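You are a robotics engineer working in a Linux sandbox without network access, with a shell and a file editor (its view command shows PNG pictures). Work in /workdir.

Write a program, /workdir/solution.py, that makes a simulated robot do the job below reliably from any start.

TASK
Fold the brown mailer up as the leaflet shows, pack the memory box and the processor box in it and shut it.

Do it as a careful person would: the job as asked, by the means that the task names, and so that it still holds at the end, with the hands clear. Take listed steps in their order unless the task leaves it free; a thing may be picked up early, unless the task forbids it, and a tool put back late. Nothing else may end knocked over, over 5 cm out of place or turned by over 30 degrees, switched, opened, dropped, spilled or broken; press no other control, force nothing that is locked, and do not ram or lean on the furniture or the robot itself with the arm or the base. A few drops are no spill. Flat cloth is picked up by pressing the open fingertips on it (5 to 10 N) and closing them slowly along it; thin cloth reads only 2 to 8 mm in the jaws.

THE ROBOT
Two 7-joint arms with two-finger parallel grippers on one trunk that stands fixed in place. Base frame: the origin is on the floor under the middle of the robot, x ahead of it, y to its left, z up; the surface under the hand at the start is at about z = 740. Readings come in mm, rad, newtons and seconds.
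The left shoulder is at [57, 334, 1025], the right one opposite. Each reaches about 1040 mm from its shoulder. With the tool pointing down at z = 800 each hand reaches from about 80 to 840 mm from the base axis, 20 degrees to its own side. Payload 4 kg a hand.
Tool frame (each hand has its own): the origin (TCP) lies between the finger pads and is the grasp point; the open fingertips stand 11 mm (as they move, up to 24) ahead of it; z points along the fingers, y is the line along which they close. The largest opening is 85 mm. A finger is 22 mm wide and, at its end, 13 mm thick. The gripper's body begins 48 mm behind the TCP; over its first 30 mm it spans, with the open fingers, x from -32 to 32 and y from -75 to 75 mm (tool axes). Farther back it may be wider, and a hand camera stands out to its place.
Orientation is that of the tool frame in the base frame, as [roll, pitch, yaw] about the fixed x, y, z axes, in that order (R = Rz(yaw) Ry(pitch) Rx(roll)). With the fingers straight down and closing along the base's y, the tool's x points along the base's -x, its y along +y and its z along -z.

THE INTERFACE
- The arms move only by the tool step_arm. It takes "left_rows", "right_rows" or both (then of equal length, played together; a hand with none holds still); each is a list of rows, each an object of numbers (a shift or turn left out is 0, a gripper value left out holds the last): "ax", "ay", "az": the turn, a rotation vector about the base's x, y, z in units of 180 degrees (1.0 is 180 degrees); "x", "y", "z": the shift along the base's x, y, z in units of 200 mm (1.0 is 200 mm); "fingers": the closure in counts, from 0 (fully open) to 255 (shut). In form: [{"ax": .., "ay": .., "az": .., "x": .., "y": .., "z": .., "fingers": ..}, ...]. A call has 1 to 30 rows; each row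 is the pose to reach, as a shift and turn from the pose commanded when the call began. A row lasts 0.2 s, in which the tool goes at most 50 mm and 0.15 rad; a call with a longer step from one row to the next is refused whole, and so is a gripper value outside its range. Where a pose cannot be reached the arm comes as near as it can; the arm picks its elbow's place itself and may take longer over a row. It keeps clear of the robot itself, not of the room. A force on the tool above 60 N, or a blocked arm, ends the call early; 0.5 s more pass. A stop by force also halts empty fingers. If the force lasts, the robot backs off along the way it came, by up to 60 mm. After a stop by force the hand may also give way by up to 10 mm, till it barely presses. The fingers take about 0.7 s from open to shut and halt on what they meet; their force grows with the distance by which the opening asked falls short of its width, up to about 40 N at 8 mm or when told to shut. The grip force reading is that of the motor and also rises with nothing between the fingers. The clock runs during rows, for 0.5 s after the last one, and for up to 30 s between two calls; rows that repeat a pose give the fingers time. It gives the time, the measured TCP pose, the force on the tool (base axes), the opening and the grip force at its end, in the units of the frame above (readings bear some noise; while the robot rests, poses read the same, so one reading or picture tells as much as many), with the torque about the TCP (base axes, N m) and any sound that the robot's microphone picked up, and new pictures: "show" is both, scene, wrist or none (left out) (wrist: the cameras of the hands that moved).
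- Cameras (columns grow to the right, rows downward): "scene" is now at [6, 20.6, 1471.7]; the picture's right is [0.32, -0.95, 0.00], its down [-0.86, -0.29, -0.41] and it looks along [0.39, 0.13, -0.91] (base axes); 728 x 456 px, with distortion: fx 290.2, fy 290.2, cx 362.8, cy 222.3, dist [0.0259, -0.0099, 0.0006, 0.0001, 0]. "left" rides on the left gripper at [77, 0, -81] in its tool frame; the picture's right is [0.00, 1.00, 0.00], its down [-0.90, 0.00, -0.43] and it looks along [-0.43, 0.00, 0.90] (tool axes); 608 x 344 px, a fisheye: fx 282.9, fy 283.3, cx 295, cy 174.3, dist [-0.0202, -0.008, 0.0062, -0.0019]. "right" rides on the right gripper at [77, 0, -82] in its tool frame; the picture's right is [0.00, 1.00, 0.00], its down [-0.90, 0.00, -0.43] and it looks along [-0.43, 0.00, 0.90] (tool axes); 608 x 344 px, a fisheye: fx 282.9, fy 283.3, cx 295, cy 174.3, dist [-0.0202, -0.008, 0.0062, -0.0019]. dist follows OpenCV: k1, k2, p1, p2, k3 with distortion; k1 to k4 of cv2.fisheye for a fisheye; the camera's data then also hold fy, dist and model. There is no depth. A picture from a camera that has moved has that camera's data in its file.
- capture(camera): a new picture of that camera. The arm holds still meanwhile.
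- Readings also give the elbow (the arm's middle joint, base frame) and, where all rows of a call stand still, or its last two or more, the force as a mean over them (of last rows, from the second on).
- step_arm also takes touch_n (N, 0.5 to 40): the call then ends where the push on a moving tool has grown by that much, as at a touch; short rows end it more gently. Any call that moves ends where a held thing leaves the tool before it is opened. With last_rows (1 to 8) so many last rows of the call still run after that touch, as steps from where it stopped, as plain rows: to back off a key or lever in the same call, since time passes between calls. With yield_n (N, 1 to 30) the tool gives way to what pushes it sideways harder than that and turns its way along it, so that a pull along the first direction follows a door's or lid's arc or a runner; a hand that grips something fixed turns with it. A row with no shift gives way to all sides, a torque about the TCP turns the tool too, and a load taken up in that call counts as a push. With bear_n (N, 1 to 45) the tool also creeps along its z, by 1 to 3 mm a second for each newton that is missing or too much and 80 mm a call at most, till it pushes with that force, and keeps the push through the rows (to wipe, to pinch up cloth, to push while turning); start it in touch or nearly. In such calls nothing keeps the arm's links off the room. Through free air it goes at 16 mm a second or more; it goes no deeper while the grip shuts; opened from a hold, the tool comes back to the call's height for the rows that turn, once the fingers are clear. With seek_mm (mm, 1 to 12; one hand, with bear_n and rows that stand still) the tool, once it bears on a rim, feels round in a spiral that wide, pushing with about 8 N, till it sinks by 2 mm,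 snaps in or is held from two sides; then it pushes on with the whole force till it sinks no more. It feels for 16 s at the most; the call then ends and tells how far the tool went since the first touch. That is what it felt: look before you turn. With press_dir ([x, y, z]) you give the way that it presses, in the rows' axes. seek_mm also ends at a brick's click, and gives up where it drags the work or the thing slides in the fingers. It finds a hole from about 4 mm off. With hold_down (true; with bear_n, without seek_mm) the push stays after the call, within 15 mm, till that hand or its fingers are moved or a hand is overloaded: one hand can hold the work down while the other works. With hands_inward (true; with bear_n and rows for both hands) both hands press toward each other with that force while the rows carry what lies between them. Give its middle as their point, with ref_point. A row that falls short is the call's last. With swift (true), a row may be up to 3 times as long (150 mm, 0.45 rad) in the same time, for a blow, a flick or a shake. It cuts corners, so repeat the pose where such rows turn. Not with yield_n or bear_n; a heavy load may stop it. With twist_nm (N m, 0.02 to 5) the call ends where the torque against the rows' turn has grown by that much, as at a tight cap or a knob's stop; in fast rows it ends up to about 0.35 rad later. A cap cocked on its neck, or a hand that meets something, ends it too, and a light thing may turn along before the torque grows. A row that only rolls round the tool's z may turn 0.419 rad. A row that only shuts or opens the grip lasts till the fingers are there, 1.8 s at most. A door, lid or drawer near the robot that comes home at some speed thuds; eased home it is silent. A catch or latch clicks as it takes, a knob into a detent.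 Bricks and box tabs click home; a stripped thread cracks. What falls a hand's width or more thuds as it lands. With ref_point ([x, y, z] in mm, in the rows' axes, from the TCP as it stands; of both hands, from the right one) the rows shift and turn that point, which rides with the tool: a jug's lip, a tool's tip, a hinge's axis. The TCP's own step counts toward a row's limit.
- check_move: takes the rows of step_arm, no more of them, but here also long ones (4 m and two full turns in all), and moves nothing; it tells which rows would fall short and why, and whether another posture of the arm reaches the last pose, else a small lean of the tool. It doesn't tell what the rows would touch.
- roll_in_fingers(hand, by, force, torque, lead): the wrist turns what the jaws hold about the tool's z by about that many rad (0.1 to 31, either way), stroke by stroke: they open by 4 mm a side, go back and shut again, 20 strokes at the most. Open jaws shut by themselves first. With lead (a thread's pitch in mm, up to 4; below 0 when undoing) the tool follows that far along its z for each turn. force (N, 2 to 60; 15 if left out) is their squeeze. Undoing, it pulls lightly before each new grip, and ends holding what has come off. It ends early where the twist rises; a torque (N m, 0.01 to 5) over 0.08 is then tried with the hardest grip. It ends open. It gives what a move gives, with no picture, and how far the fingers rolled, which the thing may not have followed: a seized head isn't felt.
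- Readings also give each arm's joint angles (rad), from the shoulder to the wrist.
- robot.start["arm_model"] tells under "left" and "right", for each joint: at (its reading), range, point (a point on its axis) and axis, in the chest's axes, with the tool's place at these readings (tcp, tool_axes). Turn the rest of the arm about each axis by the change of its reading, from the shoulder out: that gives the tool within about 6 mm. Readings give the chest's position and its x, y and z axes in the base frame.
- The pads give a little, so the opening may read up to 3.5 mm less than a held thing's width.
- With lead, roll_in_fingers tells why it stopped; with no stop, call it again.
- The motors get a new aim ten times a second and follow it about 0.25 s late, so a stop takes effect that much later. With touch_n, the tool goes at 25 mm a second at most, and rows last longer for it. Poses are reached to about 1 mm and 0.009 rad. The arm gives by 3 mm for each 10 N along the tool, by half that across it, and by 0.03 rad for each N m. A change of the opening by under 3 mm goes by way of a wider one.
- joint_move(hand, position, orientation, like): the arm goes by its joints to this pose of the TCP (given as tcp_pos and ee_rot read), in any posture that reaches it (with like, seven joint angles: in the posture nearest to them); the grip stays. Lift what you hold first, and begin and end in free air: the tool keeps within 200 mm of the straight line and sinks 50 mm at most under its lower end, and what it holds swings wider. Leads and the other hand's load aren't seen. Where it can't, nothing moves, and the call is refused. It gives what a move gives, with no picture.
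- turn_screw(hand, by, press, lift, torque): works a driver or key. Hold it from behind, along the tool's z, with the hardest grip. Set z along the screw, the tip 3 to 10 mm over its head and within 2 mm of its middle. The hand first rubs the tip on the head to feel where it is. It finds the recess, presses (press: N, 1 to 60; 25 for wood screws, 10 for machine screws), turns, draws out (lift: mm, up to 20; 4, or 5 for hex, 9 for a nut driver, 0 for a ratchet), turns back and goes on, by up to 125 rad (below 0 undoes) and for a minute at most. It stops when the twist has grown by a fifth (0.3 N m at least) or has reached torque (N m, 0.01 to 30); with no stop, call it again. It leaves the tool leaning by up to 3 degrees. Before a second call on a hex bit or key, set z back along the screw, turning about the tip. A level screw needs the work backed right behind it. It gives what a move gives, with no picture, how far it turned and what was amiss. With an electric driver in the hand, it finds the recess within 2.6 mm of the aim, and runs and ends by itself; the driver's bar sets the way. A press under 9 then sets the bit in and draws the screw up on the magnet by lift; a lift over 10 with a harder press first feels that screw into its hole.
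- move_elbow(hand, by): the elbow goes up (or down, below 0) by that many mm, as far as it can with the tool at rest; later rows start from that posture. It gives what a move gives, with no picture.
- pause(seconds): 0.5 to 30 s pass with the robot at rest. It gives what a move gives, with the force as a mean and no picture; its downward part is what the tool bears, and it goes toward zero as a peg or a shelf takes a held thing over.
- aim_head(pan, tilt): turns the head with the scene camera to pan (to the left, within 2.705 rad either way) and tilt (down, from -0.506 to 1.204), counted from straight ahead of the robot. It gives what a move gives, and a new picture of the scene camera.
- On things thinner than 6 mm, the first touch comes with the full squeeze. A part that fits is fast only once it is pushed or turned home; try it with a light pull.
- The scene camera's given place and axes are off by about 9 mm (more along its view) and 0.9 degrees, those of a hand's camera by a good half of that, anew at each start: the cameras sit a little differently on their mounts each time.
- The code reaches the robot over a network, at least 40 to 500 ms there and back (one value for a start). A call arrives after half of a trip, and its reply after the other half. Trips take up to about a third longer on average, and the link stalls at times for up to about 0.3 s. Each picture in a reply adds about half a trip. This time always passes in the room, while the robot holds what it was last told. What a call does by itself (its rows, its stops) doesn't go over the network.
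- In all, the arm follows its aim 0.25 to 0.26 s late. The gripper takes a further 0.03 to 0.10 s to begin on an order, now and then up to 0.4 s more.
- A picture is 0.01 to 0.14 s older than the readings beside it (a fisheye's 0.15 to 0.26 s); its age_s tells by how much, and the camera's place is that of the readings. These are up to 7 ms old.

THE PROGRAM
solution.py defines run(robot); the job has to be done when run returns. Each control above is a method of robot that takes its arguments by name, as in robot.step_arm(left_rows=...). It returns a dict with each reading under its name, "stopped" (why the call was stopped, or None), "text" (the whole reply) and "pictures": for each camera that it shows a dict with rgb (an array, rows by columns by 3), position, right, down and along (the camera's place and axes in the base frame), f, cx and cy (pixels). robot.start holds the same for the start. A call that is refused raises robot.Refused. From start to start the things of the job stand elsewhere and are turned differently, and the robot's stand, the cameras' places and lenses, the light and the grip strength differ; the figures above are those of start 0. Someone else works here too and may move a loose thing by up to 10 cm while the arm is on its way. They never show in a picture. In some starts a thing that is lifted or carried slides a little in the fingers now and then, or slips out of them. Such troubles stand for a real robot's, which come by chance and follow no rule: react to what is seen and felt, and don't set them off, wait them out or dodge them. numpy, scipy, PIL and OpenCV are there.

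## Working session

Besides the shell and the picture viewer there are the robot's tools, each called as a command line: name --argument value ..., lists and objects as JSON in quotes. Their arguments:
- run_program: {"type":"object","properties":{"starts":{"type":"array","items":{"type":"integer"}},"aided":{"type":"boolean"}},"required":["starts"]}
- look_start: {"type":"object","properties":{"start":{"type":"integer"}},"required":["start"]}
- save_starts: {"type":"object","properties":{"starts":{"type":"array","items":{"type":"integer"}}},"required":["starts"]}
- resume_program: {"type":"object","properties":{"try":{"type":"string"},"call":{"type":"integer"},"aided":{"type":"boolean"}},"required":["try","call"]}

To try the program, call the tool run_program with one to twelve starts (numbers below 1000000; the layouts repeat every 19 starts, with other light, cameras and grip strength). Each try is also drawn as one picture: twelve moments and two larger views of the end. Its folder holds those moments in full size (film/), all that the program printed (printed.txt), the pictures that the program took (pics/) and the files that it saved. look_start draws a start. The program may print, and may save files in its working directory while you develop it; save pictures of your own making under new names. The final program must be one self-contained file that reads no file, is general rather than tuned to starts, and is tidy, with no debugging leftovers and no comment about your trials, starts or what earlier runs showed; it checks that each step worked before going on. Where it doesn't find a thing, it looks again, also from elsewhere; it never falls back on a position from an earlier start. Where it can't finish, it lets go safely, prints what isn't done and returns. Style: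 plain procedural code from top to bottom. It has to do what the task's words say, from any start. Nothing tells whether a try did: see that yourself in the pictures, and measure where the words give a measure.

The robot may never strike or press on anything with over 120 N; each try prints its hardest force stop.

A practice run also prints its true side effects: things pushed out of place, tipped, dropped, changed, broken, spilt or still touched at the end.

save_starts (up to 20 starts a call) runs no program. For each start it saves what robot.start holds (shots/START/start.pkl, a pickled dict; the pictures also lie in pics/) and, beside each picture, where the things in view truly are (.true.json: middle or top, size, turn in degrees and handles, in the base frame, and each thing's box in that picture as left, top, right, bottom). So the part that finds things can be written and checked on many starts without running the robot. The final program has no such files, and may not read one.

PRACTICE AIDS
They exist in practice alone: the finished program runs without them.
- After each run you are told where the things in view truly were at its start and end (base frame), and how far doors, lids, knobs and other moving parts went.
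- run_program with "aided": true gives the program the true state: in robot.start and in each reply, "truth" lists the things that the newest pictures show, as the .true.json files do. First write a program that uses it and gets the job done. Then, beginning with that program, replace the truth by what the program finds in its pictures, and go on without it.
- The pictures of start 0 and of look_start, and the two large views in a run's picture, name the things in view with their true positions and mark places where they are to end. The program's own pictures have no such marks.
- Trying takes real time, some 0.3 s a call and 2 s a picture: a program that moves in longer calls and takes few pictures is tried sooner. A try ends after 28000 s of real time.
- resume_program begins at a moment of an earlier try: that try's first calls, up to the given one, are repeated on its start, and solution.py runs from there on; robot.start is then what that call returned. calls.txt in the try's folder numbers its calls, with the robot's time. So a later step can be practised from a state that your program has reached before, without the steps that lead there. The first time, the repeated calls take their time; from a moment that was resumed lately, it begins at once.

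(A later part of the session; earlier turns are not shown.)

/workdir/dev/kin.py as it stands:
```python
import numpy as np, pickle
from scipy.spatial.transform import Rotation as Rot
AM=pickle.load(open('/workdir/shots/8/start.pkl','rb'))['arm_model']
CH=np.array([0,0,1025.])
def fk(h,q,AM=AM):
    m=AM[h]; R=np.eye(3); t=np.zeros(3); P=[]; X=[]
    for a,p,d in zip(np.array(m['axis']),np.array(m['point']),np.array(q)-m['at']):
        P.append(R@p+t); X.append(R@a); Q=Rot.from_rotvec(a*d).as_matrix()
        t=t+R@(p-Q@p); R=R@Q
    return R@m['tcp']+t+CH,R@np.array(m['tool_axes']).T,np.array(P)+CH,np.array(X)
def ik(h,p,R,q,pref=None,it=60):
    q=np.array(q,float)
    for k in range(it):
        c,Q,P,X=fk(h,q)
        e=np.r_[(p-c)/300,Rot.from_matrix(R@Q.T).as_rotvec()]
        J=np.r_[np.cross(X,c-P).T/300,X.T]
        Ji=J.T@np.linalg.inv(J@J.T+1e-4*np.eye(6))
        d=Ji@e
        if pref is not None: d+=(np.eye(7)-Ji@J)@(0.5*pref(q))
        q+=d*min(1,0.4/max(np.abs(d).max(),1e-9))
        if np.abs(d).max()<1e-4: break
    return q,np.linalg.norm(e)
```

```bash
cd /workdir; cat src/4_fold.py
```

```text
# ---------------------------------------------------------------- turning the blank

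SPOTS = [(175, 0), (-175, 0), (114, 0), (-114, 0), (100, -78), (-100, -78), (100, 78), (-100, 78),
         (45, -76), (-45, -76), (50, 170), (-50, 170), (0, 228), (0, 150), (0, -20)]


def place_about(pivot, yaw):
    return np.r_[(pivot - yawed(yaw) @ PIVOT)[:2], yaw]


def stroke_places(target):
    """Places for one stroke: the blank first slides to the target, then turns by 75 degrees at most.

    The stroke goes a little too far, since the fingers give and creep."""
    start, end = to_base(PIVOT), to_base(PIVOT, target)
    end = end + 3.5 * (end - start) / max(length(end - start), 3.5)
    rest = wrap(target[2] - now.place[2])
    rest = 1.25 * rest + 2 * np.sign(rest) if abs(rest) > 3 else 0
    by = rest / np.ceil(max(abs(rest), 1) / 75)
    slide = [place_about(start + (end - start) * t, now.place[2])
             for t in np.linspace(0, 1, int(length(end - start) / 12) + 2)]
    return slide + [place_about(end, now.place[2] + by * t) for t in np.linspace(0, 1, int(abs(by) / 4) + 2)[1:]]


def on_spot(hand, spot, place, w):
    return at((*spot, w), yawed(-place[2]) @ leaning(0, -24 * SIDE[hand], V * SIDE[hand]), HEEL, SHUT, place)


def spots_for(places):
    """The two spots that keep the hands farthest apart, within reach and over the table during a stroke."""
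    tracks = np.array([to_base([(u, v, 0) for u, v in SPOTS], place) for place in places])
    good = (tracks[:, :, 0].min(0) > now.back - 385) & (tracks[:, :, 0].max(0) < now.back - 65)
    left, right = (good & [all(265 < length(wrist(hand, on_spot(hand, spot, place, 0))) < 705 for place in places)
                           for spot in SPOTS] for hand in HANDS)
    apart = (tracks[:, :, None, 1] - tracks[:, None, :, 1]).min(0) * (left[:, None] & right[None, :])
    if apart.max() < 120:
        raise Trouble('the blank lies where the hands cannot draw it')
    return {hand: SPOTS[k] for hand, k in zip(HANDS, np.unravel_index(np.argmax(apart), apart.shape))}


def drag_blank(target):
    """One stroke with both fingertips pressed on the blank."""
    places = stroke_places(target)
    spots = spots_for(places)
    mark('spots', spots, places[-1])  #dev
    play({hand: over(hand, on_spot(hand, spots[hand], places[0], 8), 90) for hand in HANDS})
    depth = dict.fromkeys(HANDS, -1.0)
    for _ in range(4):
        play({hand: route(hand, [on_spot(hand, spots[hand], places[0], depth[hand])], 3) for hand in HANDS})
        if all(7 < force(hand)[2] < 16 for hand in HANDS):
            break
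        depth = {hand: depth[hand] - 0.3 * (11 - force(hand)[2]) for hand in HANDS}
    play({hand: [on_spot(hand, spots[hand], place, depth[hand]) for place in places + places[-1:]] for hand in HANDS})
    play({hand: route(hand, [on_spot(hand, spots[hand], places[-1], 10),
                             at((0, -110 * SIDE[hand], 130), leaning(0, -24 * SIDE[hand], V * SIDE[hand]), HEEL, SHUT,
                                (*to_base((*spots[hand], 0), places[-1])[:2], 0))]) for hand in HANDS})


def leaflet_foot(picture):
    """How far ahead the table is clear behind the place for folding."""
    cells = grid((500, -205), (900, -65), 2, now.table)
    pixels = project(picture, cells)
    clear = (sample(picture['warmth'], pixels) < 0.21) | (sample(outline_mask(picture, model(now.place, now.angles)[0]), pixels) > 0)
    clear = cv2.morphologyEx(np.uint8(clear), cv2.MORPH_OPEN, np.ones((3, 7)))
    return float(np.median((clear * cells[..., 0]).max(0)))


def feel_table():
    """Measures the table's height by a touch on the blank."""
    come_down('right', at((0, 0, 26), outward('right', 0), fingers=SHUT), 90)
    touched = move('right', [at((0, 0, -15), outward('right', 0))], 4, 0, touch_n=2)
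    height = fingertip('right')[2] - 2
    move('right', [at((0, 0, 120), outward('right', 0))], 45, 0)
    mark('table', height)  #dev
    if not touched or height > 10:
        raise Trouble('the table is not where it was expected')
    now.table += height


def lay_out():
    """Brings the blank to the place for folding, with its lid away from the robot."""
    now.back = leaflet_foot(find_blank())
    target = vec(np.clip(now.back - 306, 324, 470), -125, -90)
    mark('target', now.back, target)  #dev
    clear_the_way(target)
    for _ in range(12):
        off = to_base(PIVOT) - to_base(PIVOT, target)
        if abs(wrap(now.place[2] - target[2])) < 4 and abs(off[0]) < 5 and abs(off[1]) < 12:
            now.place[2] = wrap(now.place[2])
            return
        drag_blank(target)
        find_blank()
    raise Trouble('the blank could not be drawn into place')


# ---------------------------------------------------------------- walls

def watch(hand, expected=None):
    """Takes a free hand to where its camera sees the whole mailer, and looks."""
    come_down(hand, at((SIDE[hand] * 150, -15, 130), outward(hand, 42), fingers=SHUT), 100)
    look(hand, expected)


def raise_edge(hand, edge, inward, width, reach, lean=0):
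    """Presses the fingertip against a flat panel's edge and draws it up by friction, then gets a lower hold and
    pushes the panel over, till the finger is reach mm short of the crease."""
    tool = leaning(lean, 0, inward if inward[0] else -V)
    face = (NOSE if tool[:, 0] @ inward > 0 else HEEL) + 7.5 * np.sign(lean) * np.sign(-tool[2, 1]) * V
    come_down(hand, at(edge - 5 * inward + 4 * UP, tool, face, SHUT), 90)
    touched = move(hand, [shifted(hand, -8 * UP)], 2, 0, touch_n=2)
    if touched and fingertip(hand, face)[2] > 2.5:
        raise Trouble('the %s hand met something beside the mailer' % hand)
    if not touched:
        move(hand, [at(edge - 5 * inward, tool, face)])
    start, radius = now.aim[hand], width - 5
    for arc in (0, 1, 3, 6, 9, 12), (10, 13, 17, 22, 28, 34, 40):
        step = 10 * inward
        for _ in range(6):
            move(hand, [shifted(hand, step)], 3, 3)
            push = -force(hand) @ inward
            push -= 0.7 * max(force(hand)[2], 0) * (push < 5)
            if 5.5 < push < 11:
                break
            step = np.clip((8 - push) * 0.65, -5, 5) * inward
        pressed = to_mailer(now.aim[hand][0] + now.aim[hand][1] @ face)
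        move(hand, [at(pressed + radius * (UP * (sin(a) - sin(arc[0])) - inward * (cos(a) - cos(arc[0]))), tool, face)
                    for a in arc[1:]], rest=0)
        mark('arc')  #dev
        if arc[0] == 0:
            move(hand, [raised(start, 10), start], 6, 1)
    move(hand, [at(edge + (width - reach) * inward + 30 * UP, tool, face)], rest=1)
    mark('raised')  #dev
    move(hand, [at(edge - 10 * inward + 40 * UP, tool, face), at(edge - 10 * inward + 80 * UP, tool, face)], 20, 0)


def flap_pinched(wall):
    """Where the fingers hold the upright flap when the lid and the back wall stand at an angle."""
    reach = 155.6 + min(1.5, wall / 40)
    return at((10, 51.1 + reach * cos(wall), 9 + reach * sin(wall)), leaning(0, 0, -U))


def fold_back_wall():
    come_down('right', flap_pinched(0)[:2] + (closure(80),), 90)
    grip('right', SHUT)
    move('right', [flap_pinched(wall) for wall in list(range(10, 151, 10)) + [156, 160]], 20)
    mark('back over')  #dev
    wait(SET_TIME)
    move('right', [flap_pinched(wall) for wall in (150, 135, 120, 105, 92, 86)], 20)
    grip('right', closure(34))
    move('right', [shifted('right', 10 * UP), shifted('right', 75 * UP)], 30, 0)


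def fold_front_wall():
    tool = leaning(0, 0, -V)
    move('left', [at((-30, -115, 110), tool, fingers=SHUT), at((-30, -115, 30), tool)], 45, 0)
    move('left', [at((-30, v, w), tool) for v, w in ((-80, 34), (-62, 40), (-42, 41), (-28, 32), (-24, 24), (-23, 21))])
    mark('front over')  #dev
    wait(SET_TIME)
    move('left', [at((-30, v, w), tool) for v, w in ((-24, 24), (-28, 32), (-42, 41), (-70, 42), (-85, 90))], 15, 0)


def fold_ears(hand):
    side = SIDE[hand]
    for end in (-1, 1):
        def spot(u, inside):
            swing = 20 * np.clip((20 - inside) / 45, 0, 1) * (end < 0)
            return at((side * u, end * (52 - inside), 15),
                      leaning(side * 62 * cos(swing), 62 * sin(swing), -vec(side * cos(swing), sin(swing), 0)), fingers=SHUT)

        if end < 0:
            come_down(hand, spot(122, -36), 75)
        else:
            move(hand, [spot(145, 28), spot(145, -32), spot(122, -34)], 30, 0)
        move(hand, [spot(*p) for p in ((122, -15), (118, 5), (106, 21), (90, 29), (76, 30), (62, 26))])
        mark('ear over')  #dev
        wait(SET_TIME)
        move(hand, [spot(90, 29), spot(130, 29)], 20, 0)
    move(hand, [at((side * 175, 0, 70), outward(hand, 50))], 30, 0)


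def lay_side_wall(hand):
    """Gets under the raised inner wall, stands the side wall up and lays the inner wall over the box."""
    side = SIDE[hand]
    move(hand, [at((side * 216, 0, 30), outward(hand, 40), NOSE), at((side * 212, 0, 18.5), outward(hand, 40), NOSE)], 20, 1)
    arc = [at((side * (85.7 + 78 * cos(a)), -0.06 * a, 1 + 78 * sin(a)),
              outward(hand, np.interp(a, [35, 85], [40, 20]), -a / 20), NOSE) for a in (13, 20, 30, 40, 50, 60, 70, 80, 90, 100)]
    move(hand, arc + [at((side * u, -6, w), outward(hand, lean, -5), HEEL)
                      for u, w, lean in ((63, 71, 20), (57, 63, 28), (56, 59, 30))], rest=1)


def roll_side_wall(hand):
    """Rolls the inner wall down inside and presses its tab into the slot with the ledge of the finger."""
    side = SIDE[hand]

    def spot(u, w, lean=0, corner=TIP):
        return at((side * u, -6, w), outward(hand, lean, -5), corner)

    move(hand, [spot(52, 52, 28, HEEL), spot(51, 45, 25, HEEL), spot(51, 36, 15, HEEL), spot(53, 30, 5, HEEL)], 7)
    mark('rolled')  #dev
    move(hand, [spot(u, 27) for u in (51, 58, 66, 72)], 7)
    mark('pushed')  #dev
    now.clicked = False
    for w in (18, 14, 10, 5):
        move(hand, [spot(72, w)], 3)
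        if now.clicked or force(hand)[2] > 36:
            break
    mark('pressed', now.clicked)  #dev
    move(hand, [spot(70, 27), spot(55, 40), spot(55, 100)], 15)


def hold_wall_top(hand):
    hold(hand, (SIDE[hand] * 64, -8, 55), outward(hand, 76), 35, 100)


SET_TIME = 9


def raise_front_wall():
    hold('right', (25, 20, 2), outward('right', 40), 40)
    for _ in range(3):
        raise_edge('left', vec(-30, -106.7, 0), V, 55.6, -5)
        watch('left', {'front': 48})
        if now.angles['front'] > 30:
            return let_up('right', 70)
    raise Trouble('the front wall could not be raised')


def raise_flap():
    watch('right')
    hold('left', (-25, 20, 2), outward('left', 40), 40)
    for _ in range(3):
        raise_edge('right', vec(10, 258, 0), -V, 51.3, -8, 10)
        watch('right', {'flap': 50})
        if now.angles['flap'] > 35:
            return let_up('left', 70)
    raise Trouble('the flap could not be raised')


def fold_ends():
    raise_front_wall()
    raise_flap()
    hold('left', (-132, 0, 2), outward('left', 38), 40, 80)
    look('right')
    fold_back_wall()
    move('right', [at((150, 20, 220), outward('right', 30), fingers=SHUT)], 45, 0)
    watch('right', {'back': 85, 'lid': 5, 'flap': -15})
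    if now.angles['back'] < 70:
        raise Trouble('the back wall did not stay up')
    hold('right', (132, 0, 2), outward('right', 38), 40, 80)
    let_up('left', 60)
    watch('left')
    fold_front_wall()
    watch('left', {'front': 88})
    if now.angles['front'] < 70:
        raise Trouble('the front wall did not stay up')


def fold_all_ears():
    fold_ears('left')
    watch('left', {'left front ear': 85, 'left back ear': 85})
    hold('left', (-24, -8, 2), outward('left', 28), 30, 100)
    let_up('right', 60)
    watch('right')
    fold_ears('right')
    watch('right', {'right front ear': 85, 'right back ear': 85})


def fold_right_side():
    raise_edge('right', vec(203.3, 0, 0), -U, 57, 15)
    watch('right', {'right inner': 30, 'right outer': 5})
    lay_side_wall('right')
    mark('laid')  #dev
    let_up('left', 90)
    hold('left', (-130, -12, 2), outward('left', 35), 35)
    mark('far held')  #dev
    roll_side_wall('right')
    hold_wall_top('right')
    mark('top held', now.clicked)  #dev


def fold_left_side():
    let_up('left', 60)
    watch('left', {'right outer': 90, 'right top': 90, 'right inner': 90})
    raise_edge('left', vec(-203.3, 0, 0), U, 57, 15)
    watch('left', {'left inner': 30, 'left outer': 5})
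    lay_side_wall('left')
    mark('laid')  #dev
    roll_side_wall('left')
    hold_wall_top('left')
    mark('top held', now.clicked)  #dev
    let_up('left', 60)
    watch('left', {'left outer': 90, 'left top': 90, 'left inner': 90})
```

```bash
cd /workdir; cat src/5_close.py src/shim.py src/exp.py
```

```text
# ---------------------------------------------------------------- the lid

LID_HINGE, LID_UP, LID_IN = vec(0, 56, 56.8), vec(0, cos(85), sin(85)), vec(0, -sin(85), cos(85))


def on_lid(u, up, inward=0):
    return LID_HINGE + u * U + up * LID_UP + inward * LID_IN


def from_side(hand, up=LID_UP, lean=75):
    """Tool axes that reach in from the hand's own side, with the jaws astride a panel that rises along up."""
    return axes(-SIDE[hand] * sin(lean) * U - cos(lean) * up, up)


def crimp_wing(hand):
    """Sweeps a wing over with the front finger and squeezes it against the lid."""
    def spot(out, inward):
        return at(on_lid(SIDE[hand] * (77.5 + out), 60, inward - 18), from_side(hand), vec(0, 0, 21.5), closure(36))

    move(hand, [spot(80, -22), spot(30, -22)], 30, 0)
    move(hand, [spot(*p) for p in ((28, -8), (24, 6), (14, 18), (0, 22), (-14, 21), (-28, 19))], 9)
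    play({hand: [shifted(hand, vec(0, 0, 0), closure(width)) for width in (28, 20, 14, 12, 12, 12)]})
    mark('crimped')  #dev
    grip(hand, closure(36), 3)
    move(hand, [spot(0, 21), spot(60, 19)], 15, 0)


def bend_flap():
    tool = axes(-LID_UP, -U)
    move('right', [at(on_lid(130, 160, -30), from_side('right'), fingers=SHUT), at(on_lid(10, 170, -35), tool),
                   at(on_lid(10, 135, -25), tool)], 40, 0)
    move('right', [at(on_lid(10, 99.6 + up, inward), tool) for up, inward in ((30, -5), (24, 10), (12, 22), (2, 26), (-5, 25))])
    mark('flap over')  #dev
    move('right', [at(on_lid(10, 120, 20), tool), at(on_lid(10, 160, 10), tool)], 20)


def at_flap_edge(u, above=0, fingers=None):
    along, normal = LID_UP * cos(55) + LID_IN * sin(55), LID_IN * cos(55) - LID_UP * sin(55)
    return at(on_lid(u, 99.6) + 33 * along - above * normal, from_side('right', along, 88), fingers=fingers)


def fold_wings():
    """Each hand steadies the lid while the other one folds the wing on its side."""
    tool = from_side('left')
    move('left', [at(on_lid(-167, 50), tool, fingers=closure(40)), at(on_lid(-132, 45), tool), at(on_lid(-63.5, 30), tool)], 25)
    grip('left', SHUT)
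    mark('lid pinched', gap('left'))  #dev
    let_up('right', 50)
    move('right', [at((170, -8, 120), from_side('right')), at((170, 80, 200), from_side('right'))], 40, 0)
    crimp_wing('right')
    bend_flap()
    move('right', [at_flap_edge(150, 20, closure(40)), at_flap_edge(110), at_flap_edge(52)], 30)
    grip('right', SHUT)
    mark('flap pinched', gap('right'))  #dev
    grip('left', closure(36))
    move('left', [at(on_lid(-147, 50), tool)], 25, 0)
    crimp_wing('left')
    grip('right', closure(40))
    move('right', [at_flap_edge(120)], 25, 0)


def slope(angle):
    """The direction toward the front at an angle above the level."""
    return vec(0, -cos(angle), sin(angle))


def astride(point, toward, width):
    """The left jaws, coming from the side, with one fingertip at a point and the other at a distance from it."""
    up = vec(0, toward[2], -toward[1])
    tool = axes(sin(55) * U - cos(55) * up * (np.sign(up[2]) if abs(up[2]) > 0.05 else 1), U)
    return at(point + toward * width / 2, tool, vec(-11, 0, tip_reach(width)), closure(width))


def at_lid_corner(lid, flap, u=-20, off=0):
    """One fingertip on the lid and one on the flap, so that the jaws set the angle between them."""
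    corner = vec(u, 53, 57) + 99.6 * slope(lid)
    on_top = corner - 37 * slope(lid) + slope(lid + 90)
    across = corner + 28 * slope(lid - flap) + slope(lid - flap + 90) - on_top
    toward = across / length(across)
    return astride(on_top + off * vec(0, toward[2], -toward[1]), toward, length(across))


def shut_lid():
    tool = outward('right', 80)
    move('right', [at((150, -36, 100), tool, HEEL, SHUT)], 25, 0)
    hold('right', (80, -36, 57), tool, 25, 70)
    move('left', [at_lid_corner(100, 40, -140, 50), at_lid_corner(100, 40, off=50), at_lid_corner(100, 40, off=10)], 30)
    for angles in (((92, 42), (84, 46), (75, 52), (68, 62), (61, 75), (54, 88)), ((47, 98), (40, 104), (33, 105), (27, 105), (21, 104))):
        move('left', [at_lid_corner(*pair) for pair in angles])
        mark('lid down')  #dev
    let_up('right', 25)
    move('right', [shifted('right', vec(80, 0, 10))], 45, 0)
    move('left', [astride(vec(-10, 53, 57) + reach * slope(lid) + slope(lid + 90), slope(toward), width) for lid, reach, toward, width
                  in ((20, 62.6, -18, 48), (18, 62.6, -5, 56), (16, 64, 10, 60), (10, 68, 12, 50), (4, 74, 12, 40))], 7)
    move('left', [shifted('left', -20 * UP)], 2, 0, touch_n=8)
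    mark('lid pressed')  #dev
    wait(5)
    move('left', [shifted('left', 80 * UP)], 8, 0)


# ================================================================ dev shim
import pickle, glob, os, time
np.set_printoptions(precision=1, suppress=True, linewidth=200)
DEV = SimpleNamespace(n=0, T={}, log=None, aided=False, robot=None, shots=0)
SHORT = {'front wall': 'F', 'back wall': 'B', 'lid': 'Lid', 'tuck flap': 'Tk'}
for _s in ('left', 'right'):
    for _k, _v in {'front ear': 'fe', 'back ear': 'be', 'outer wall': 'ow', 'wall top': 'wt', 'inner wall': 'iw', 'lid wing': 'wg'}.items():
        SHORT[_s + ' ' + _k] = _s[0].upper() + _v


def log(*a):
    print(*a, file=DEV.log, flush=True)


def truth_line(r):
    T = {t['name']: t for t in r.get('truth') or []}
    DEV.T.update(T); DEV.last = T
    m = T.get('brown mailer')
    s = '(%.0f,%.0f,%.0f|%.0f,%d)' % (*m['centre'], m['yaw'], m['tilt']) if m else ''
    return s + ' ' + ' '.join('%s=%.0f' % (v, T['brown mailer ' + k]['now']) for k, v in SHORT.items()
                              if 'brown mailer ' + k in T and abs(T['brown mailer ' + k]['now']) > 2.5)


class Proxy:
    def __init__(self, robot):
        self.r = robot; self.start = robot.start; self.Refused = robot.Refused

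    def __getattr__(self, name):
        def call(**kw):
            r = getattr(self.r, name)(**kw); DEV.n += 1
            keep = ' | '.join(l for l in r['text'].split('\n') if not l.startswith(('time:', 'left_', 'right_', 'chest', 'head pan', 'left joints', 'right joints', 'stops so far')))
            keep = keep.replace("the force on the tool changed by as much as was asked; the commanded pose now lies on the row's line, as far along as the tool got", 'TOUCH')
            s = '[%d] %s %s' % (DEV.n, r.get('time', ''), name)
            if 'left_tcp_pos' in r:
                for h in HANDS:
                    if h + '_rows' in kw or kw.get('hand') == h or name == 'pause':
                        R = Rotation.from_euler('xyz', r[h + '_ee_rot']).as_matrix()
                        s += ' %s tip%s F%s g%.0f' % (h[0].upper(), to_mailer(vec(*r[h + '_tcp_pos']) + R @ TIP), vec(*r[h + '_contact_force']) @ yawed(now.place[2]), r[h + '_finger_gap'])
                with open('joints.txt', 'a') as f:
                    print(DEV.n, *[x for h in HANDS for x in list(r[h + '_tcp_pos']) + list(r[h + '_ee_rot']) + list(r[h + '_joint angles']) + list(r[h + '_elbow'])], file=f)
            if r.get('pictures'):
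                s += ' TRUE ' + truth_line(r)
                DEV.shots += 1
                pickle.dump(dict(pictures=r['pictures'], truth=r.get('truth'), reply={k: v for k, v in now.reply.items() if k not in ('pictures', 'truth')}, place=now.place, n=DEV.n, angles=dict(getattr(now, 'angles', {})), mounts=getattr(now, 'mounts', None), table=now.table), open('shot_%03d.pkl' % DEV.n, 'wb'))
            log(s, keep)
            return r
        return call


def mark(tag, *more):
    s = ''
    if DEV.aided and (tag in DEV.cams or DEV.cams.get('*')) and tag not in ('box', 'spot', 'spots', 'blank', 'target', 'table', 'inside', 'gripped'):
        for cam in (DEV.cams or {}).get(tag, (DEV.cams or {}).get('*', ['scene'])):
            s += ' ' + truth_line(now.robot.capture(camera=cam))
    f = ' '.join('%s%s' % (h[0].upper(), force(h)) for h in HANDS if length(force(h)) > 2.5)
    if tag == 'blank' and DEV.aided: s = '%s true%s' % (now.place, truth_line(dict(truth=list(DEV.last.values()))))
    log('## [%d]' % DEV.n, tag, *more, f, s)


def save(stage):
    pickle.dump({k: v for k, v in vars(now).items() if k not in ('robot', 'reply')}, open('state_%s.pkl' % stage, 'wb'))
    log('## STAGE', stage, 'call', DEV.n, 'time', now.reply.get('time'))


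def dev_start(robot, resume=None, n=0, cams=None):
    DEV.log = open('log.txt', 'w'); DEV.aided = 'truth' in robot.start; DEV.cams = {'*': ['scene']} if cams is None else cams; DEV.n = n
    truth_line(robot.start)
    now.robot = Proxy(robot); now.reply = robot.start; now.clicked = False
    now.place = vec(0, 0, 0); now.table = 740.0
    if resume:
        vars(now).update(pickle.load(open('/workdir/runs/%s_start%s/state_%s.pkl' % (resume[0], os.getcwd().split('start')[-1].split('_')[0], resume[1]), 'rb')))
        if 'left_tcp_pos' not in now.reply:
            wait(0.5)
    else:
        now.aim = {}
        for h in HANDS:
            trust_readings(h)



KEYS = {'front': 'F', 'back': 'B', 'lid': 'Lid', 'flap': 'Tk'}
for _s in HANDS:
    for _k, _v in {'front ear': 'fe', 'back ear': 'be', 'outer': 'ow', 'top': 'wt', 'inner': 'iw', 'wing': 'wg'}.items():
        KEYS[_s + ' ' + _k] = _s[0].upper() + _v
INV = {v: 'brown mailer ' + k for k, v in SHORT.items()}


def seen(tag, agreement, expected, *more):
    s = ''
    if DEV.aided:
        m = DEV.T['brown mailer']; e = now.place - (*m['centre'][:2], m['yaw']); e[2] = wrap(e[2]); s = 'err(%.0f,%.0f,%.0f)' % tuple(e)
    for k, v in KEYS.items():
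        t = DEV.T.get(INV[v], {}).get('now', 0) if DEV.aided else now.angles[k]
        if k in expected or abs(t - now.angles[k]) > 7:
            s += ' %s=%.0f/%.0f' % (v, now.angles[k], t)
    log('## [%d] SEEN' % DEV.n, tag, '%.2f' % agreement, '(%.0f,%.0f,%.0f)' % tuple(now.place), s, *more)


def true_box(name):
    t = DEV.T.get(name)
    return 'true(%.0f,%.0f,%.0f|%.0f,%d)' % (*t['centre'], t['yaw'] % 180, t['tilt']) if t else ''


def begin():
    now.mounts = {camera: np.zeros(6) for camera in MOUNT_SPREAD}
    now.angles = dict.fromkeys(CREASES, 0.0)
    for hand in HANDS:
        stand_by(hand)
    now.robot.aim_head(pan=HEAD[0], tilt=HEAD[1])
    find_blank()
    feel_table()
    stand_by('right')
    calibrate()

def run(robot):
    dev_start(robot)
    begin(); save('begun')
    lay_out(); save('laid_out')
    fold_ends(); save('ends')
    fold_all_ears(); save('ears')
    fold_right_side(); save('right')
    fold_left_side(); save('left')
    pack('memory box', 2); pack('processor box', 19); save('packed')
    fold_wings(); save('wings')
    shut_lid()
    watch('left', {'lid': 90, 'flap': 90, 'left wing': 90, 'right wing': 90})
```

```bash
cd /workdir; cat src/2_see.py
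```

```text
# ---------------------------------------------------------------- the mailer's model

def mirrored(half):
    return half + [(-u, v) for u, v in half[::-1]]


def panels():
    """For each panel: the panel it hangs on, a point of its crease, the way from there into it, its outline."""
    table = {
        'floor': (None, None, None, mirrored([(85.7, -51.1), (85.7, 51.1)])),
        'front': ('floor', -51.1 * V, -V, mirrored([(0, -96.5), (7, -99), (12, -106.7), (83.3, -106.7), (83.3, -51.1)])),
        'back': ('floor', 51.1 * V, V, mirrored([(83.3, 51.1), (83.3, 107.1)])),
        'lid': ('back', 107.1 * V, V, mirrored([(77.5, 107.1), (77.5, 206.7)])),
        'flap': ('lid', 206.7 * V, V, mirrored([(74, 206.7), (74, 238), (69, 250), (56, 258)])),
    }
    for hand, side in SIDE.items():
        ear = [(83.3, 53), (128, 53), (131, 57), (131, 89), (107, 103.7), (83.3, 105.3)]
        for name, parent, crease, outline in (
                ('front ear', 'front', 83.3, [(u, -v) for u, v in ear]),
                ('back ear', 'back', 83.3, ear),
                ('outer', 'floor', 85.7, [(85.7, -51.1), (141.7, -51.1), (141.7, 51.1), (85.7, 51.1)]),
                ('top', hand + ' outer', 141.7, [(141.7, -49), (146.6, -49), (146.6, 49), (141.7, 49)]),
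                ('inner', hand + ' top', 146.6, [(146.6, -48.5), (201.5, -45.5), (201.5, 45.5), (146.6, 48.5)]),
                ('wing', 'lid', 77.5, [(77.5, 108), (95, 114.5), (112, 130), (126, 151), (126, 186), (77.5, 202.5)])):
            table[hand + ' ' + name] = parent, side * crease * U, side * U, [(side * u, v) for u, v in outline]
    return table


def rim_of(outline):
    """Points all round an outline, and the outward direction at each."""
    corners = np.c_[outline, np.zeros(len(outline))]
    sides = np.roll(corners, -1, 0) - corners
    sense = np.sign(np.cross(corners, sides)[:, 2].sum())
    points, outwards = [], []
    for corner, side in zip(corners, sides):
        count = int(length(side) / 5) + 1 if length(side) else 0
        points += [corner + side * (k + 0.5) / count for k in range(count)]
        outwards += [sense * np.cross(side, UP) / length(side) for _ in range(count)]
    return np.array(points), np.array(outwards)


PANELS = panels()
RIMS = {name: rim_of(panel[3]) for name, panel in PANELS.items()}
CREASES = [name for name in PANELS if name != 'floor']
RIM_ENDS = np.cumsum([len(points) for points, _ in RIMS.values()])[:-1]


def model(place, angles):
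    """The rim points of all panels in the base frame, with their outward directions and their panels' normals."""
    frames = {'floor': (yawed(place[2]), to_base(UP, place))}
    for name in CREASES:
        parent, crease, way, _ = PANELS[name]
        frame, origin = frames[parent]
        folded = frame @ turn(np.cross(way, UP) * np.radians(angles[name]))
        frames[name] = folded, origin + (frame - folded) @ crease
    parts = [(points @ frames[name][0].T + frames[name][1], outwards @ frames[name][0].T,
              np.tile(frames[name][0][:, 2], (len(points), 1))) for name, (points, outwards) in RIMS.items()]
    return [np.concatenate(part) for part in zip(*parts)]


# ---------------------------------------------------------------- pictures

def project(picture, points, mounts=None):
    """Pixels of points, allowing for how the camera sits on its mount."""
    mount = (mounts or now.mounts)[picture['camera']]
    frame = np.c_[picture['right'], picture['down'], picture['along']]
    seen = ((points - picture['position']) @ frame - mount[:3]) @ turn(np.radians(mount[3:]))
    x, y, z, k = seen[..., 0], seen[..., 1], seen[..., 2], picture['dist']
    if picture['model'] == 'fisheye':
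        radius = np.hypot(x, y) + 1e-9
        angle = np.minimum(np.arctan2(radius, z), 1.6)
        scale = angle * np.polyval([k[3], k[2], k[1], k[0], 1], angle ** 2) / radius
        x, y = x * scale, y * scale
    else:
        x, y = np.clip([x, y] / np.maximum(z, 1), -1.6, 1.6)
        square = x * x + y * y
        scale = np.polyval([k[4], k[1], k[0], 1], square)
        x, y = (x * scale + 2 * k[2] * x * y + k[3] * (square + 2 * x * x),
                y * scale + 2 * k[3] * x * y + k[2] * (square + 2 * y * y))
    return np.stack([picture['cx'] + picture['f'] * x, picture['cy'] + picture['fy'] * y], -1)


def sample(image, pixels, outside=0.0):
    pixels = pixels.astype(np.float32)
    return cv2.remap(image, pixels[..., 0], pixels[..., 1], cv2.INTER_LINEAR, borderValue=outside)


def grid(corner, far_corner, cell, z):
    """Points of a level grid, with x along its rows and y along its columns."""
    x, y = np.meshgrid(*(np.arange(a, b, cell) for a, b in zip(corner, far_corner)), indexing='ij')
    return np.stack([x, y, np.full(x.shape, z)], -1)


def take(camera):
    """A new picture with maps of its colours, all measured against the table's own colour.

    warmth is 0 on the table and 1 on the card; sure is 1 on card, -1 on the table and 0 on other things."""
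    picture = dict(now.robot.capture(camera=camera)['pictures'][camera], camera=camera)
    red, green, blue = cv2.split(np.log(cv2.GaussianBlur(picture['rgb'].astype(np.float32), (0, 0), 0.7) + 6))
    warmth, violet, light = 2 * (red - blue), (red + blue) / 2 - green, (red + green + blue) / 3
    pixels = project(picture, grid((330, -370), (620, 350), 5, now.table))
    levels = np.array([sample(cv2.blur(image, (5, 5)), pixels).ravel() for image in (warmth, violet, light)])
    levels = levels[:, levels[2] > max(np.percentile(levels[2], 90) - 1, 3)]
    levels = levels[:, np.abs(levels[0] - np.percentile(levels[0], 12)) < 0.1]
    warmth, violet, light = warmth - np.median(levels[0]), violet - np.median(levels[1]), light - np.percentile(levels[2], 70)
    lit = light > -1.2
    picture['orange'] = np.float32(lit & (warmth > 1.42) & (np.abs(violet) < 0.16))
    picture['purple'] = np.float32(lit & (violet > 0.15) & (warmth < 0.2))
    card = lit & (warmth > 0.6) & (warmth < 1.42) & (violet < 0)
    table = lit & (np.abs(warmth) < 0.2) & (np.abs(violet) < 0.07) & (light < 0.25)
    picture.update(warmth=warmth, light=light, sure=np.float32(card) - table)
    return picture


def outline_mask(picture, points):
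    mask = np.zeros(picture['sure'].shape, np.float32)
    for polygon in np.split(project(picture, points), RIM_ENDS):
        cv2.fillPoly(mask, [np.int32(polygon * 8)], 1, shift=3)
    return mask


def best_match(evidence, cells, outlines, yaws, rim):
    """Where outlines cover most evidence and leave least in a rim round them: x, y, yaw and a score up to 1."""
    cell = cells[1, 0, 0] - cells[0, 0, 0]
    half = int((max(length(corner) for outline in outlines for corner in outline) + rim) / cell) + 1
    padded = np.pad(np.float32(evidence), half)
    best = (0, 0, 0, -np.inf)
    for yaw in yaws:
        shape = np.zeros((2 * half + 1,) * 2, np.float32)
        for outline in outlines:
            cv2.fillPoly(shape, [np.int32((outline @ yawed(yaw)[:2, :2].T / cell + half)[:, ::-1] * 8)], 1, shift=3)
        grown = cv2.dilate(shape, cv2.getStructuringElement(cv2.MORPH_ELLIPSE, (2 * int(rim / cell) + 1,) * 2))
        _, score, _, (j, i) = cv2.minMaxLoc(cv2.matchTemplate(padded, (2 * shape - grown) / grown.sum(), cv2.TM_CCORR))
        if score > best[3]:
            best = (*cells[i, j, :2], yaw, score)
    return best


# ---------------------------------------------------------------- fitting the model

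MOUNT_SPREAD = {'scene': [9, 9, 14, 0.9, 0.9, 0.9], 'left': [5, 5, 8, 0.5, 0.5, 0.5], 'right': [5, 5, 8, 0.5, 0.5, 0.5]}


def edges_in(picture, span):
    """Looks up to span pixels across the model's outline for the card's edge.

    Returns the rim points that found it, their side of the card, the pixels found, the directions across,
    and how many rim points the picture contradicts."""
    points, outwards, normals = model(now.place, now.angles)
    pixels = project(picture, points)
    along = project(picture, points + np.cross(outwards, normals)) - pixels
    across = along[:, ::-1] * (1, -1) / (np.linalg.norm(along, axis=1)[:, None] + 1e-9)
    across *= np.sign(((project(picture, points + outwards) - pixels) * across).sum(1))[:, None]
    sides = np.sign(((project(picture, points + normals) - pixels) * across).sum(1))[:, None]
    pixels = project(picture, points + sides * normals)
    lines = pixels[:, None] + across[:, None] * np.arange(-span - 3, span + 4)[:, None]
    covered = sample(outline_mask(picture, points), lines, 1)
    free = covered[:, span + 5:span + 7].max(1) < 0.3
    warmth, sure = np.clip(sample(picture['warmth'], lines), 0, 1), sample(picture['sure'], lines)
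    count = 2 * span + 1
    drop = (sure[:, 1:count + 1] - sure[:, 5:count + 5] + sure[:, :count] - sure[:, 6:]) / 4
    step = (warmth[:, 2:count + 2] - warmth[:, 4:count + 4]) * (drop > 0.6)
    rows, best = np.arange(len(points)), np.argmax(step * (1 - 0.4 * np.linspace(-1, 1, count) ** 2), 1)
    window = warmth[rows[:, None], best[:, None] + np.arange(7)]
    inner, outer = window[:, :2].mean(1), window[:, 5:].mean(1)
    offset = best - span - 1.5 + (window[:, 2:5].sum(1) - 3 * outer) / np.maximum(inner - outer, 0.3)
    found = free & (step[rows, best] > 0.25)
    against = free & ((sure[:, span + 6] > 0.7) | ((sure[:, span] < -0.7) & (covered[:, span - 1] > 0.9)))
    return np.flatnonzero(found), sides[found], (pixels + across * offset[:, None])[found], across[found], against.sum()


def fit(pictures, creases=(), cameras=(), spans=(8, 5, 3, 3)):
    """Fits the mailer's place, and the angles and camera mounts named, to the card's edges in pictures.

    Returns the share of the outline that agrees with them."""
    start = np.r_[now.place, [now.angles[name] for name in creases], np.ravel([now.mounts[name] for name in cameras])]
    spread = np.r_[20, 20, 10, np.full(len(creases), 4), np.ravel([MOUNT_SPREAD[name] for name in cameras])]
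    values = np.zeros(len(start))

    def unpack(change):
        place, angles, mounts = np.split(start + change * spread, [3, 3 + len(creases)])
        return (place, {**now.angles, **dict(zip(creases, angles))},
                {**now.mounts, **dict(zip(cameras, mounts.reshape(-1, 6)))})

    def misfit(change):
        place, angles, mounts = unpack(change)
        points, _, normals = model(place, angles)
        return np.concatenate([((project(picture, points[rim] + sides * normals[rim], mounts) - pixels) * across).sum(1)
                               for picture, (rim, sides, pixels, across, _) in zip(pictures, edges)])

    for span in spans:
        edges = [edges_in(picture, span) for picture in pictures]
        errors = misfit(values)
        slopes = np.array([(misfit(values + step) - errors) / 0.01 for step in 0.01 * np.eye(len(values))]).T
        change = np.zeros(len(values))
        for width in (span, span / 2, span / 4, span / 4):
            weighted = slopes.T * 0.3 / (1 + ((errors + slopes @ change) / width) ** 2)
            change = -np.linalg.solve(weighted @ slopes + np.eye(len(values)), weighted @ errors + values)
        values += change
        now.place, now.angles, now.mounts = unpack(values)
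    agreeing = (np.abs(misfit(values)) < 1.5).sum()
    return agreeing / (agreeing + sum(edge[4] for edge in edges) + 10)


def cover(pictures, place, angles):
    """How many pixels of card the model covers, less those of the table."""
    points = model(place, angles)[0]
    return sum((outline_mask(picture, points) * picture['sure']).sum() for picture in pictures)


def find_blank():
    """Finds the flat blank anywhere on the table. Returns the picture."""
    cells = grid((120, -560), (840, 440), 5, now.table + 2)
    outlines = [vec(*panel[3]) for panel in PANELS.values()]
    for pan, tilt in (None, None), (0.1, 0.95), (-0.35, 0.95), HEAD:
        if pan is not None:
            now.robot.aim_head(pan=pan, tilt=tilt)
        picture = take('scene')
        *place, score = best_match(sample(picture['sure'], project(picture, cells)), cells, outlines, range(-180, 180, 3), 25)
        now.place = vec(*place)
        if score > 0.35 and fit([picture]) > 0.7:
            mark('blank', '%.2f' % score)  #dev
            return picture
    raise Trouble('the flat mailer was not found')


def look(hand, expected=None):
    """Measures the mailer's place and angles anew, given the angles that the last step should have left."""
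    expected = expected or {}
    for _ in range(3):
        pictures = [take(hand), take('scene')]
        now.angles.update(expected)
        for name in 2 * list(expected):
            now.angles[name] = max(expected[name] + np.arange(-150, 70, 5.0), key=lambda angle: -1e9 if angle < -30 else
                                   cover(pictures, now.place, {**now.angles, name: angle}) - 6 * abs(angle - expected[name]))
        agreement = fit(pictures, [name for name in CREASES if abs(now.angles[name]) > 3 or name in expected])
        seen(hand, agreement, expected)  #dev
        if agreement > 0.6:
            return
        now.angles.update(expected)
        for reach, turned in (110, 30), (36, 15), (12, 6):
            now.place = max((now.place + (x * reach, y * reach, yaw * turned)
                             for x in np.linspace(-1, 1, 7) for y in np.linspace(-1, 1, 7) for yaw in np.linspace(-1, 1, 5)),
                            key=lambda place: cover(pictures, place, now.angles))
    raise Trouble('the mailer does not look as it should')


def calibrate():
    """Finds how the cameras sit on their mounts, from pictures of the flat blank taken from several sides."""
    middle = np.r_[np.clip(to_base(PIVOT)[:2], (370, -190), (500, -40)), -90]
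    for _ in range(3):
        pictures = [find_blank()]
        for hand, side in SIDE.items():
            for point, tool in (((side * 110, 0, 200), outward(hand, 30)), ((side * 60, -20, 170), leaning(side * 12, -10, -V)),
                                ((side * 150, -56, 130), outward(hand, 42))):
                come_down(hand, at(point, tool, TIP, SHUT, middle), 100)
                pictures.append(take(hand))
            move(hand, [at((side * 330, -56, 170), outward(hand, 30), TIP, SHUT, middle)], 45, 0)
        pictures.append(take('scene'))
        agreement = fit(pictures, cameras=list(MOUNT_SPREAD), spans=(24, 16, 10, 6, 4, 3, 3))
        seen('calibrated', agreement, {}, now.mounts)  #dev
        if agreement > 0.85:
            return
        now.mounts = {camera: np.zeros(6) for camera in MOUNT_SPREAD}
    raise Trouble('the cameras do not agree on where the mailer lies')
```

```bash
cd /workdir; cat src/3_boxes.py; cat dev/v.sh; cat dev/p.py; grep -n "^def " dev/steps.py
```

```text
# ---------------------------------------------------------------- the boxes

BOXES = {'memory box': ('orange', 98, 44), 'processor box': ('purple', 54, 54)}
BOX_HEIGHT = 17


def box_in(picture, name, cells):
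    """The place of a box's top on a grid, or None."""
    colour, long, wide = BOXES[name]
    pixels, cell = project(picture, cells), cells[1, 0, 0] - cells[0, 0, 0]
    coloured = np.uint8(sample(picture[colour], pixels) > 0.5)
    near = cv2.dilate(coloured, np.ones((2 * int(18 / cell) + 1,) * 2))
    coloured = cv2.morphologyEx(coloured, cv2.MORPH_CLOSE, np.ones((2 * int(7 / cell) + 1,) * 2))
    plain = sample(np.abs(picture['sure']) + picture['orange'] + picture['purple'], pixels)
    evidence = np.where(coloured, 1, np.where(near, 0.3 - 1.3 * plain, -1))
    outline = vec((-1, -1), (1, -1), (1, 1), (-1, 1)) * (long / 2, wide / 2)
    *place, score = best_match(evidence, cells, [outline], range(0, 90 if long == wide else 180, 2), 8)
    mark('box', name, vec(*place), '%.2f' % score, true_box(name))  #dev
    return vec(*place) if score > 0.4 else None


def find_box(name):
    """Finds a box anywhere on the table."""
    cells = grid((170, -480), (800, 480), 3, now.table + BOX_HEIGHT)
    place = box_in(take('scene'), name, cells)
    if place is None:
        for hand in HANDS:
            if pose(hand)[0][2] > now.table + 100:
                stand_by(hand)
        place = box_in(take('scene'), name, cells)
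    if place is None:
        for x, y in (420, 200), (540, 180), (420, 20):
            come_down('left', at((0, 0, 250), leaning(0, 0, U), TIP, 0, (x, y, -90)), 250)
            place = box_in(take('left'), name, cells)
            if place is not None:
                break
        stand_by('left')
    if place is None:
        raise Trouble('the %s was not found' % name)
    return place


def box_tool(name, place):
    """The heading for gripping a box that leaves the fingers most room."""
    _, long, wide = BOXES[name]
    headings = [wrap(place[2] + by + 70) - 70 for by in range(0, 360, 90 if long == wide else 180)]

    def room(heading):
        fingers = to_base([(0, wide / 2 + 18, 0), (0, -wide / 2 - 18, 0)], (*place[:2], heading))
        return min([40] + [length(np.maximum(np.abs(to_mailer(finger, other)[:2]) - vec(*BOXES[key][1:]) / 2, 0))
                           for key, other in now.boxes.items() if key != name for finger in fingers])

    return max(headings, key=lambda heading: room(heading) - 0.1 * abs(heading + 70))


def at_box(place, w, fingers=None, back=0):
    return at((-back, 0, w), leaning(0, 0, U), TIP, fingers, place)


def holds_box(name):
    return abs(gap('left') + 1.5 - BOXES[name][2]) < 4.5


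def pick_up(name):
    """Grips a box near its top with the left hand and lifts it. Returns where it lay, with the hand's heading."""
    wide = BOXES[name][2]
    place = now.boxes[name]
    for _ in range(6):
        view = np.r_[place[:2], box_tool(name, place)]
        come_down('left', at_box(view, 105, closure(wide + 22), 35), 105)
        place = box_in(take('left'), name, grid(view[:2] - 150, view[:2] + 150, 1.5, now.table + BOX_HEIGHT + 1))
        if place is None:
            place = find_box(name)
            continue
        if length(place[:2] - view[:2]) > 25:
            continue
        place[2] = view[2] + wrap(place[2] - view[2], 90)
        come_down('left', at_box(place, 24, closure(wide + 22)), 60)
        if not move('left', [at_box(place, 4 + TIP[2] - tip_reach(wide))], 5, touch_n=5):
            grip('left', SHUT)
            mark('gripped', gap('left'))  #dev
            if holds_box(name):
                play({'left': route('left', [at_box(place, 14), at_box(place, 45)], 12)})
                if holds_box(name):
                    return place
            grip('left', closure(wide + 22))
        move('left', [at_box(place, 60)], 20, 0)
    raise Trouble('the %s could not be picked up' % name)


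def off_the_way(points, target):
    """How far points lie from all that the blank passes over as it slides to the target and turns there."""
    middle, rim = to_base(PIVOT, target), model(now.place, now.angles)[0]
    passed = np.concatenate([rim + (middle - to_base(PIVOT)) * t for t in np.linspace(0, 1, 12)])
    return np.minimum(np.linalg.norm(points - middle, axis=-1) - SWEEP, KDTree(passed).query(points)[0])


def in_the_way(name, target):
    _, long, wide = BOXES[name]
    corners = to_base([(u * long / 2, v * wide / 2, 0) for u in (-1, 0, 1) for v in (-1, 0, 1)], now.boxes[name])
    return off_the_way(corners, target).min() < 15


def free_spot(picture, name, target):
    """A clear place on the table that the blank will not pass over."""
    cells = grid((now.back - 410, -100), (now.back + 30, 520), 4, now.table)
    pixels = project(picture, cells)
    free = cv2.medianBlur(np.uint8((sample(picture['sure'], pixels) < -0.3) & (sample(picture['light'], pixels) > -0.7)), 3)
    free[np.linalg.norm(cells[..., :2] - now.boxes[name][:2], axis=-1) < length(BOXES[name][1:]) / 2 + 12] = 1
    free[[0, -1]] = free[:, [0, -1]] = 0
    room = np.minimum(4 * cv2.distanceTransform(free, cv2.DIST_L2, 5), off_the_way(cells, target))
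    merit = np.minimum(room, 80) - 0.03 * np.linalg.norm(cells[..., :2] - now.boxes[name][:2], axis=-1)
    best = np.unravel_index(np.argmax(merit), merit.shape)
    mark('spot', cells[best], room[best])  #dev
    if room[best] < 50:
        raise Trouble('there is no room to set the %s aside' % name)
    return cells[best][:2]


def clear_the_way(target):
    """Sets aside the boxes that lie on the blank or where it has to go."""
    for _ in range(6):
        now.boxes = {name: find_box(name) for name in BOXES}
        picture = find_blank()
        names = [name for name in BOXES if in_the_way(name, target)]
        if not names:
            return
        name = max(names, key=lambda key: now.boxes[key][0])
        spot = free_spot(picture, name, target)
        place = np.r_[spot, pick_up(name)[2]]
        low = 4 + TIP[2] - tip_reach(BOXES[name][2])
        play({'left': over('left', at_box(place, low + 6), 45)})
        if holds_box(name):
            move('left', [at_box(place, low - 4)], 3, 0, touch_n=3)
        grip('left', closure(BOXES[name][2] + 16))
        move('left', [at_box(place, 30), at_box(place, 150)], 30, 0)
        stand_by('left')
    raise Trouble('the boxes could not be set aside')


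def inside(name):
    """Whether the left hand's camera sees a box's colour in the mailer."""
    picture = take('left')
    cells = to_base(grid((-74, -46), (74, 46), 2, 2 + BOX_HEIGHT))
    area = 4 * sample(picture[BOXES[name][0]], project(picture, cells)).sum()
    mark('inside', name, area)  #dev
    return area > 500


def pack(name, floor):
    """Lays a box in the middle of the mailer, on what is at a height there."""
    wide = BOXES[name][2]
    tool = leaning(0, 0, U)
    low = floor + 4 + TIP[2] - tip_reach(wide)
    beside = at((-250, -20, 105), tool)
    for _ in range(4):
        move('left', [beside], 45, 0)
        now.boxes[name] = find_box(name)
        pick_up(name)
        come_down('left', beside, 100)
        if not holds_box(name):
            continue
        look('left')
        move('left', [at((-120, -20, 85), tool), at((-10, -20, 80), tool)], 35)
        if holds_box(name):
            move('left', [at((-10, -17, 55), tool), at((-10, -8, 35 + floor / 2), tool), at((-10, -6, low - 2), tool)], 5, 0, touch_n=4)
            mark('lowered', fingertip('left'))  #dev
        grip('left', closure(wide + 6))
        move('left', [shifted('left', 12 * UP), at((-10, -14, 60), tool), at((-10, -22, 100), tool)], 12, 0)
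        move('left', [at((-75, -18, 110), outward('left', 10), fingers=0)], 30)
        if inside(name):
            return
    raise Trouble('the %s did not get into the mailer' % name)
#!/bin/bash
# v.sh [run number] [width] [grep -v pattern]: marks of a run call
n=${1:-$(ls /workdir/runs | tail -1 | cut -c1-3)}
for d in /workdir/runs/${n}_*/; do echo "=== $d $(date +%H:%M)"; grep -E "^##|lick|thud|reach|kept clear|limit|left the|blocked" $d/log.txt | grep -vE "${3:-look scene}" | cut -c1-${2:-230} | sed -e 's/  */ /g' -e 's/^## //' -e 's/,741|/|/'; tail -1 $d/printed.txt | cut -c1-200; done
#!/usr/bin/env python3
"""p.py run_start [-c cols] [-s scale] [-crop l,t,r,b] call numbers: montage of saved shots"""
import sys,glob,pickle
from PIL import Image, ImageDraw
a=sys.argv[1:]; run=None; cols=2; sc=1; crop=None; ims=[]
while a:
    x=a.pop(0)
    if x=='-c': cols=int(a.pop(0))
    elif x=='-s': sc=float(a.pop(0))
    elif x=='-crop': crop=tuple(int(v) for v in a.pop(0).split(',')) if a[0]!='no' else (a.pop(0) and None)
    elif '_' in x: run='/workdir/runs/'+x.replace('_','_start')
    else:
        d=pickle.load(open(run+'/shot_%03d.pkl'%int(x),'rb'))
        for n,p in d['pictures'].items():
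            im=Image.fromarray(p['rgb'])
            if crop and n=='scene': im=im.crop(crop); k=608/im.width; im=im.resize((608,int(im.height*k)),Image.LANCZOS)
            im=im.resize((int(im.width*sc),int(im.height*sc)),Image.LANCZOS); ImageDraw.Draw(im).text((3,3),run[-12:]+' '+x+' '+n,fill=(255,255,0)); ims.append(im)
w=max(i.width for i in ims); h=max(i.height for i in ims); cols=min(cols,len(ims))
M=Image.new('RGB',(w*cols,h*((len(ims)+cols-1)//cols)))
for k,i in enumerate(ims): M.paste(i,((k%cols)*w,(k//cols)*h))
M.save('/workdir/tmp/a.png')
7:def T(lean,x):
11:def both(**k):
14:def sweep(h,pts,mm=10,hold=2,**kw):
17:def down(h,p,R,off=CEN,top=90,f=255):
23:def press(h,p,R,N=30,top=90):
27:def sync(h): G['cmd'][h]=(pose(h)[0],G['cmd'][h][1])
28:def release(h,up=45):
30:def posture(h,p,R,j3=-0.3):
37:def jm(h,p,R,j3=-0.3):
41:def lift(h,edge,n,L,R,pre=6,top=28,ztop=90):
55:def carry(h,yaw,c,u=-30):
64:def chain(b,l,t,u=20,extra=0):
68:def back_wall():
81:def hold_mid(o,u=-20,cam=-1):
87:def ears(h):
97:def prelift(h):
102:def arc(h,a,r=78,V=-6):
105:def scoop(h,back=True):
111:def roll(h):
116:def crease(h,e,U=0,lean=0,cam=(0,-1),top=100):
125:def cnt(gap): return float(np.interp(gap,[0,20,46.7,55.2,65.1,75.1,85.3],[245,195,111,90,60,30,0]))
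126:def fork(h,lean=80,N=38,V=1):
135:def lay(h,N=18):
141:def square(h,lean=80,V=1):
149:def tuck(h,lean=38,V=-5):
158:def face(h,lean,d,V=0,along=0):
162:def arc2(h,a,r=78):
165:def scoop2(h):
170:def fork2(h,lean=80,V=1):
176:def roll2(h):
183:def fork3(h,lean=80,V=1,N=18):
192:def scoop3(h):
199:def square2(h,lean=80,V=1):
206:def roll3(h):
216:def hold_top(o,N=35):
220:def ears_again(h):
226:def ears_again(h):
234:def lidframe(B=85,L=0):
236:def wingR(h,l,lam=75):
238:def crimp(h,o,out,n,R,gap=7,stay=False,tag=''):
245:def uncrimp(h,o,out,n,R):
248:def tipz(gap): return float(np.interp(gap,[0,20,36,57,70,85],[23.9,23.2,21.5,18.2,15.3,10.8]))
249:def vw(e): return A(0,-C(e),S(e))
250:def jaws(Ap,ydir,gap,lam=55,s=-1):
255:def clamp(e,Tk,a=37,b=28,u=-20,up=0,H=A(0,53,57)):
```

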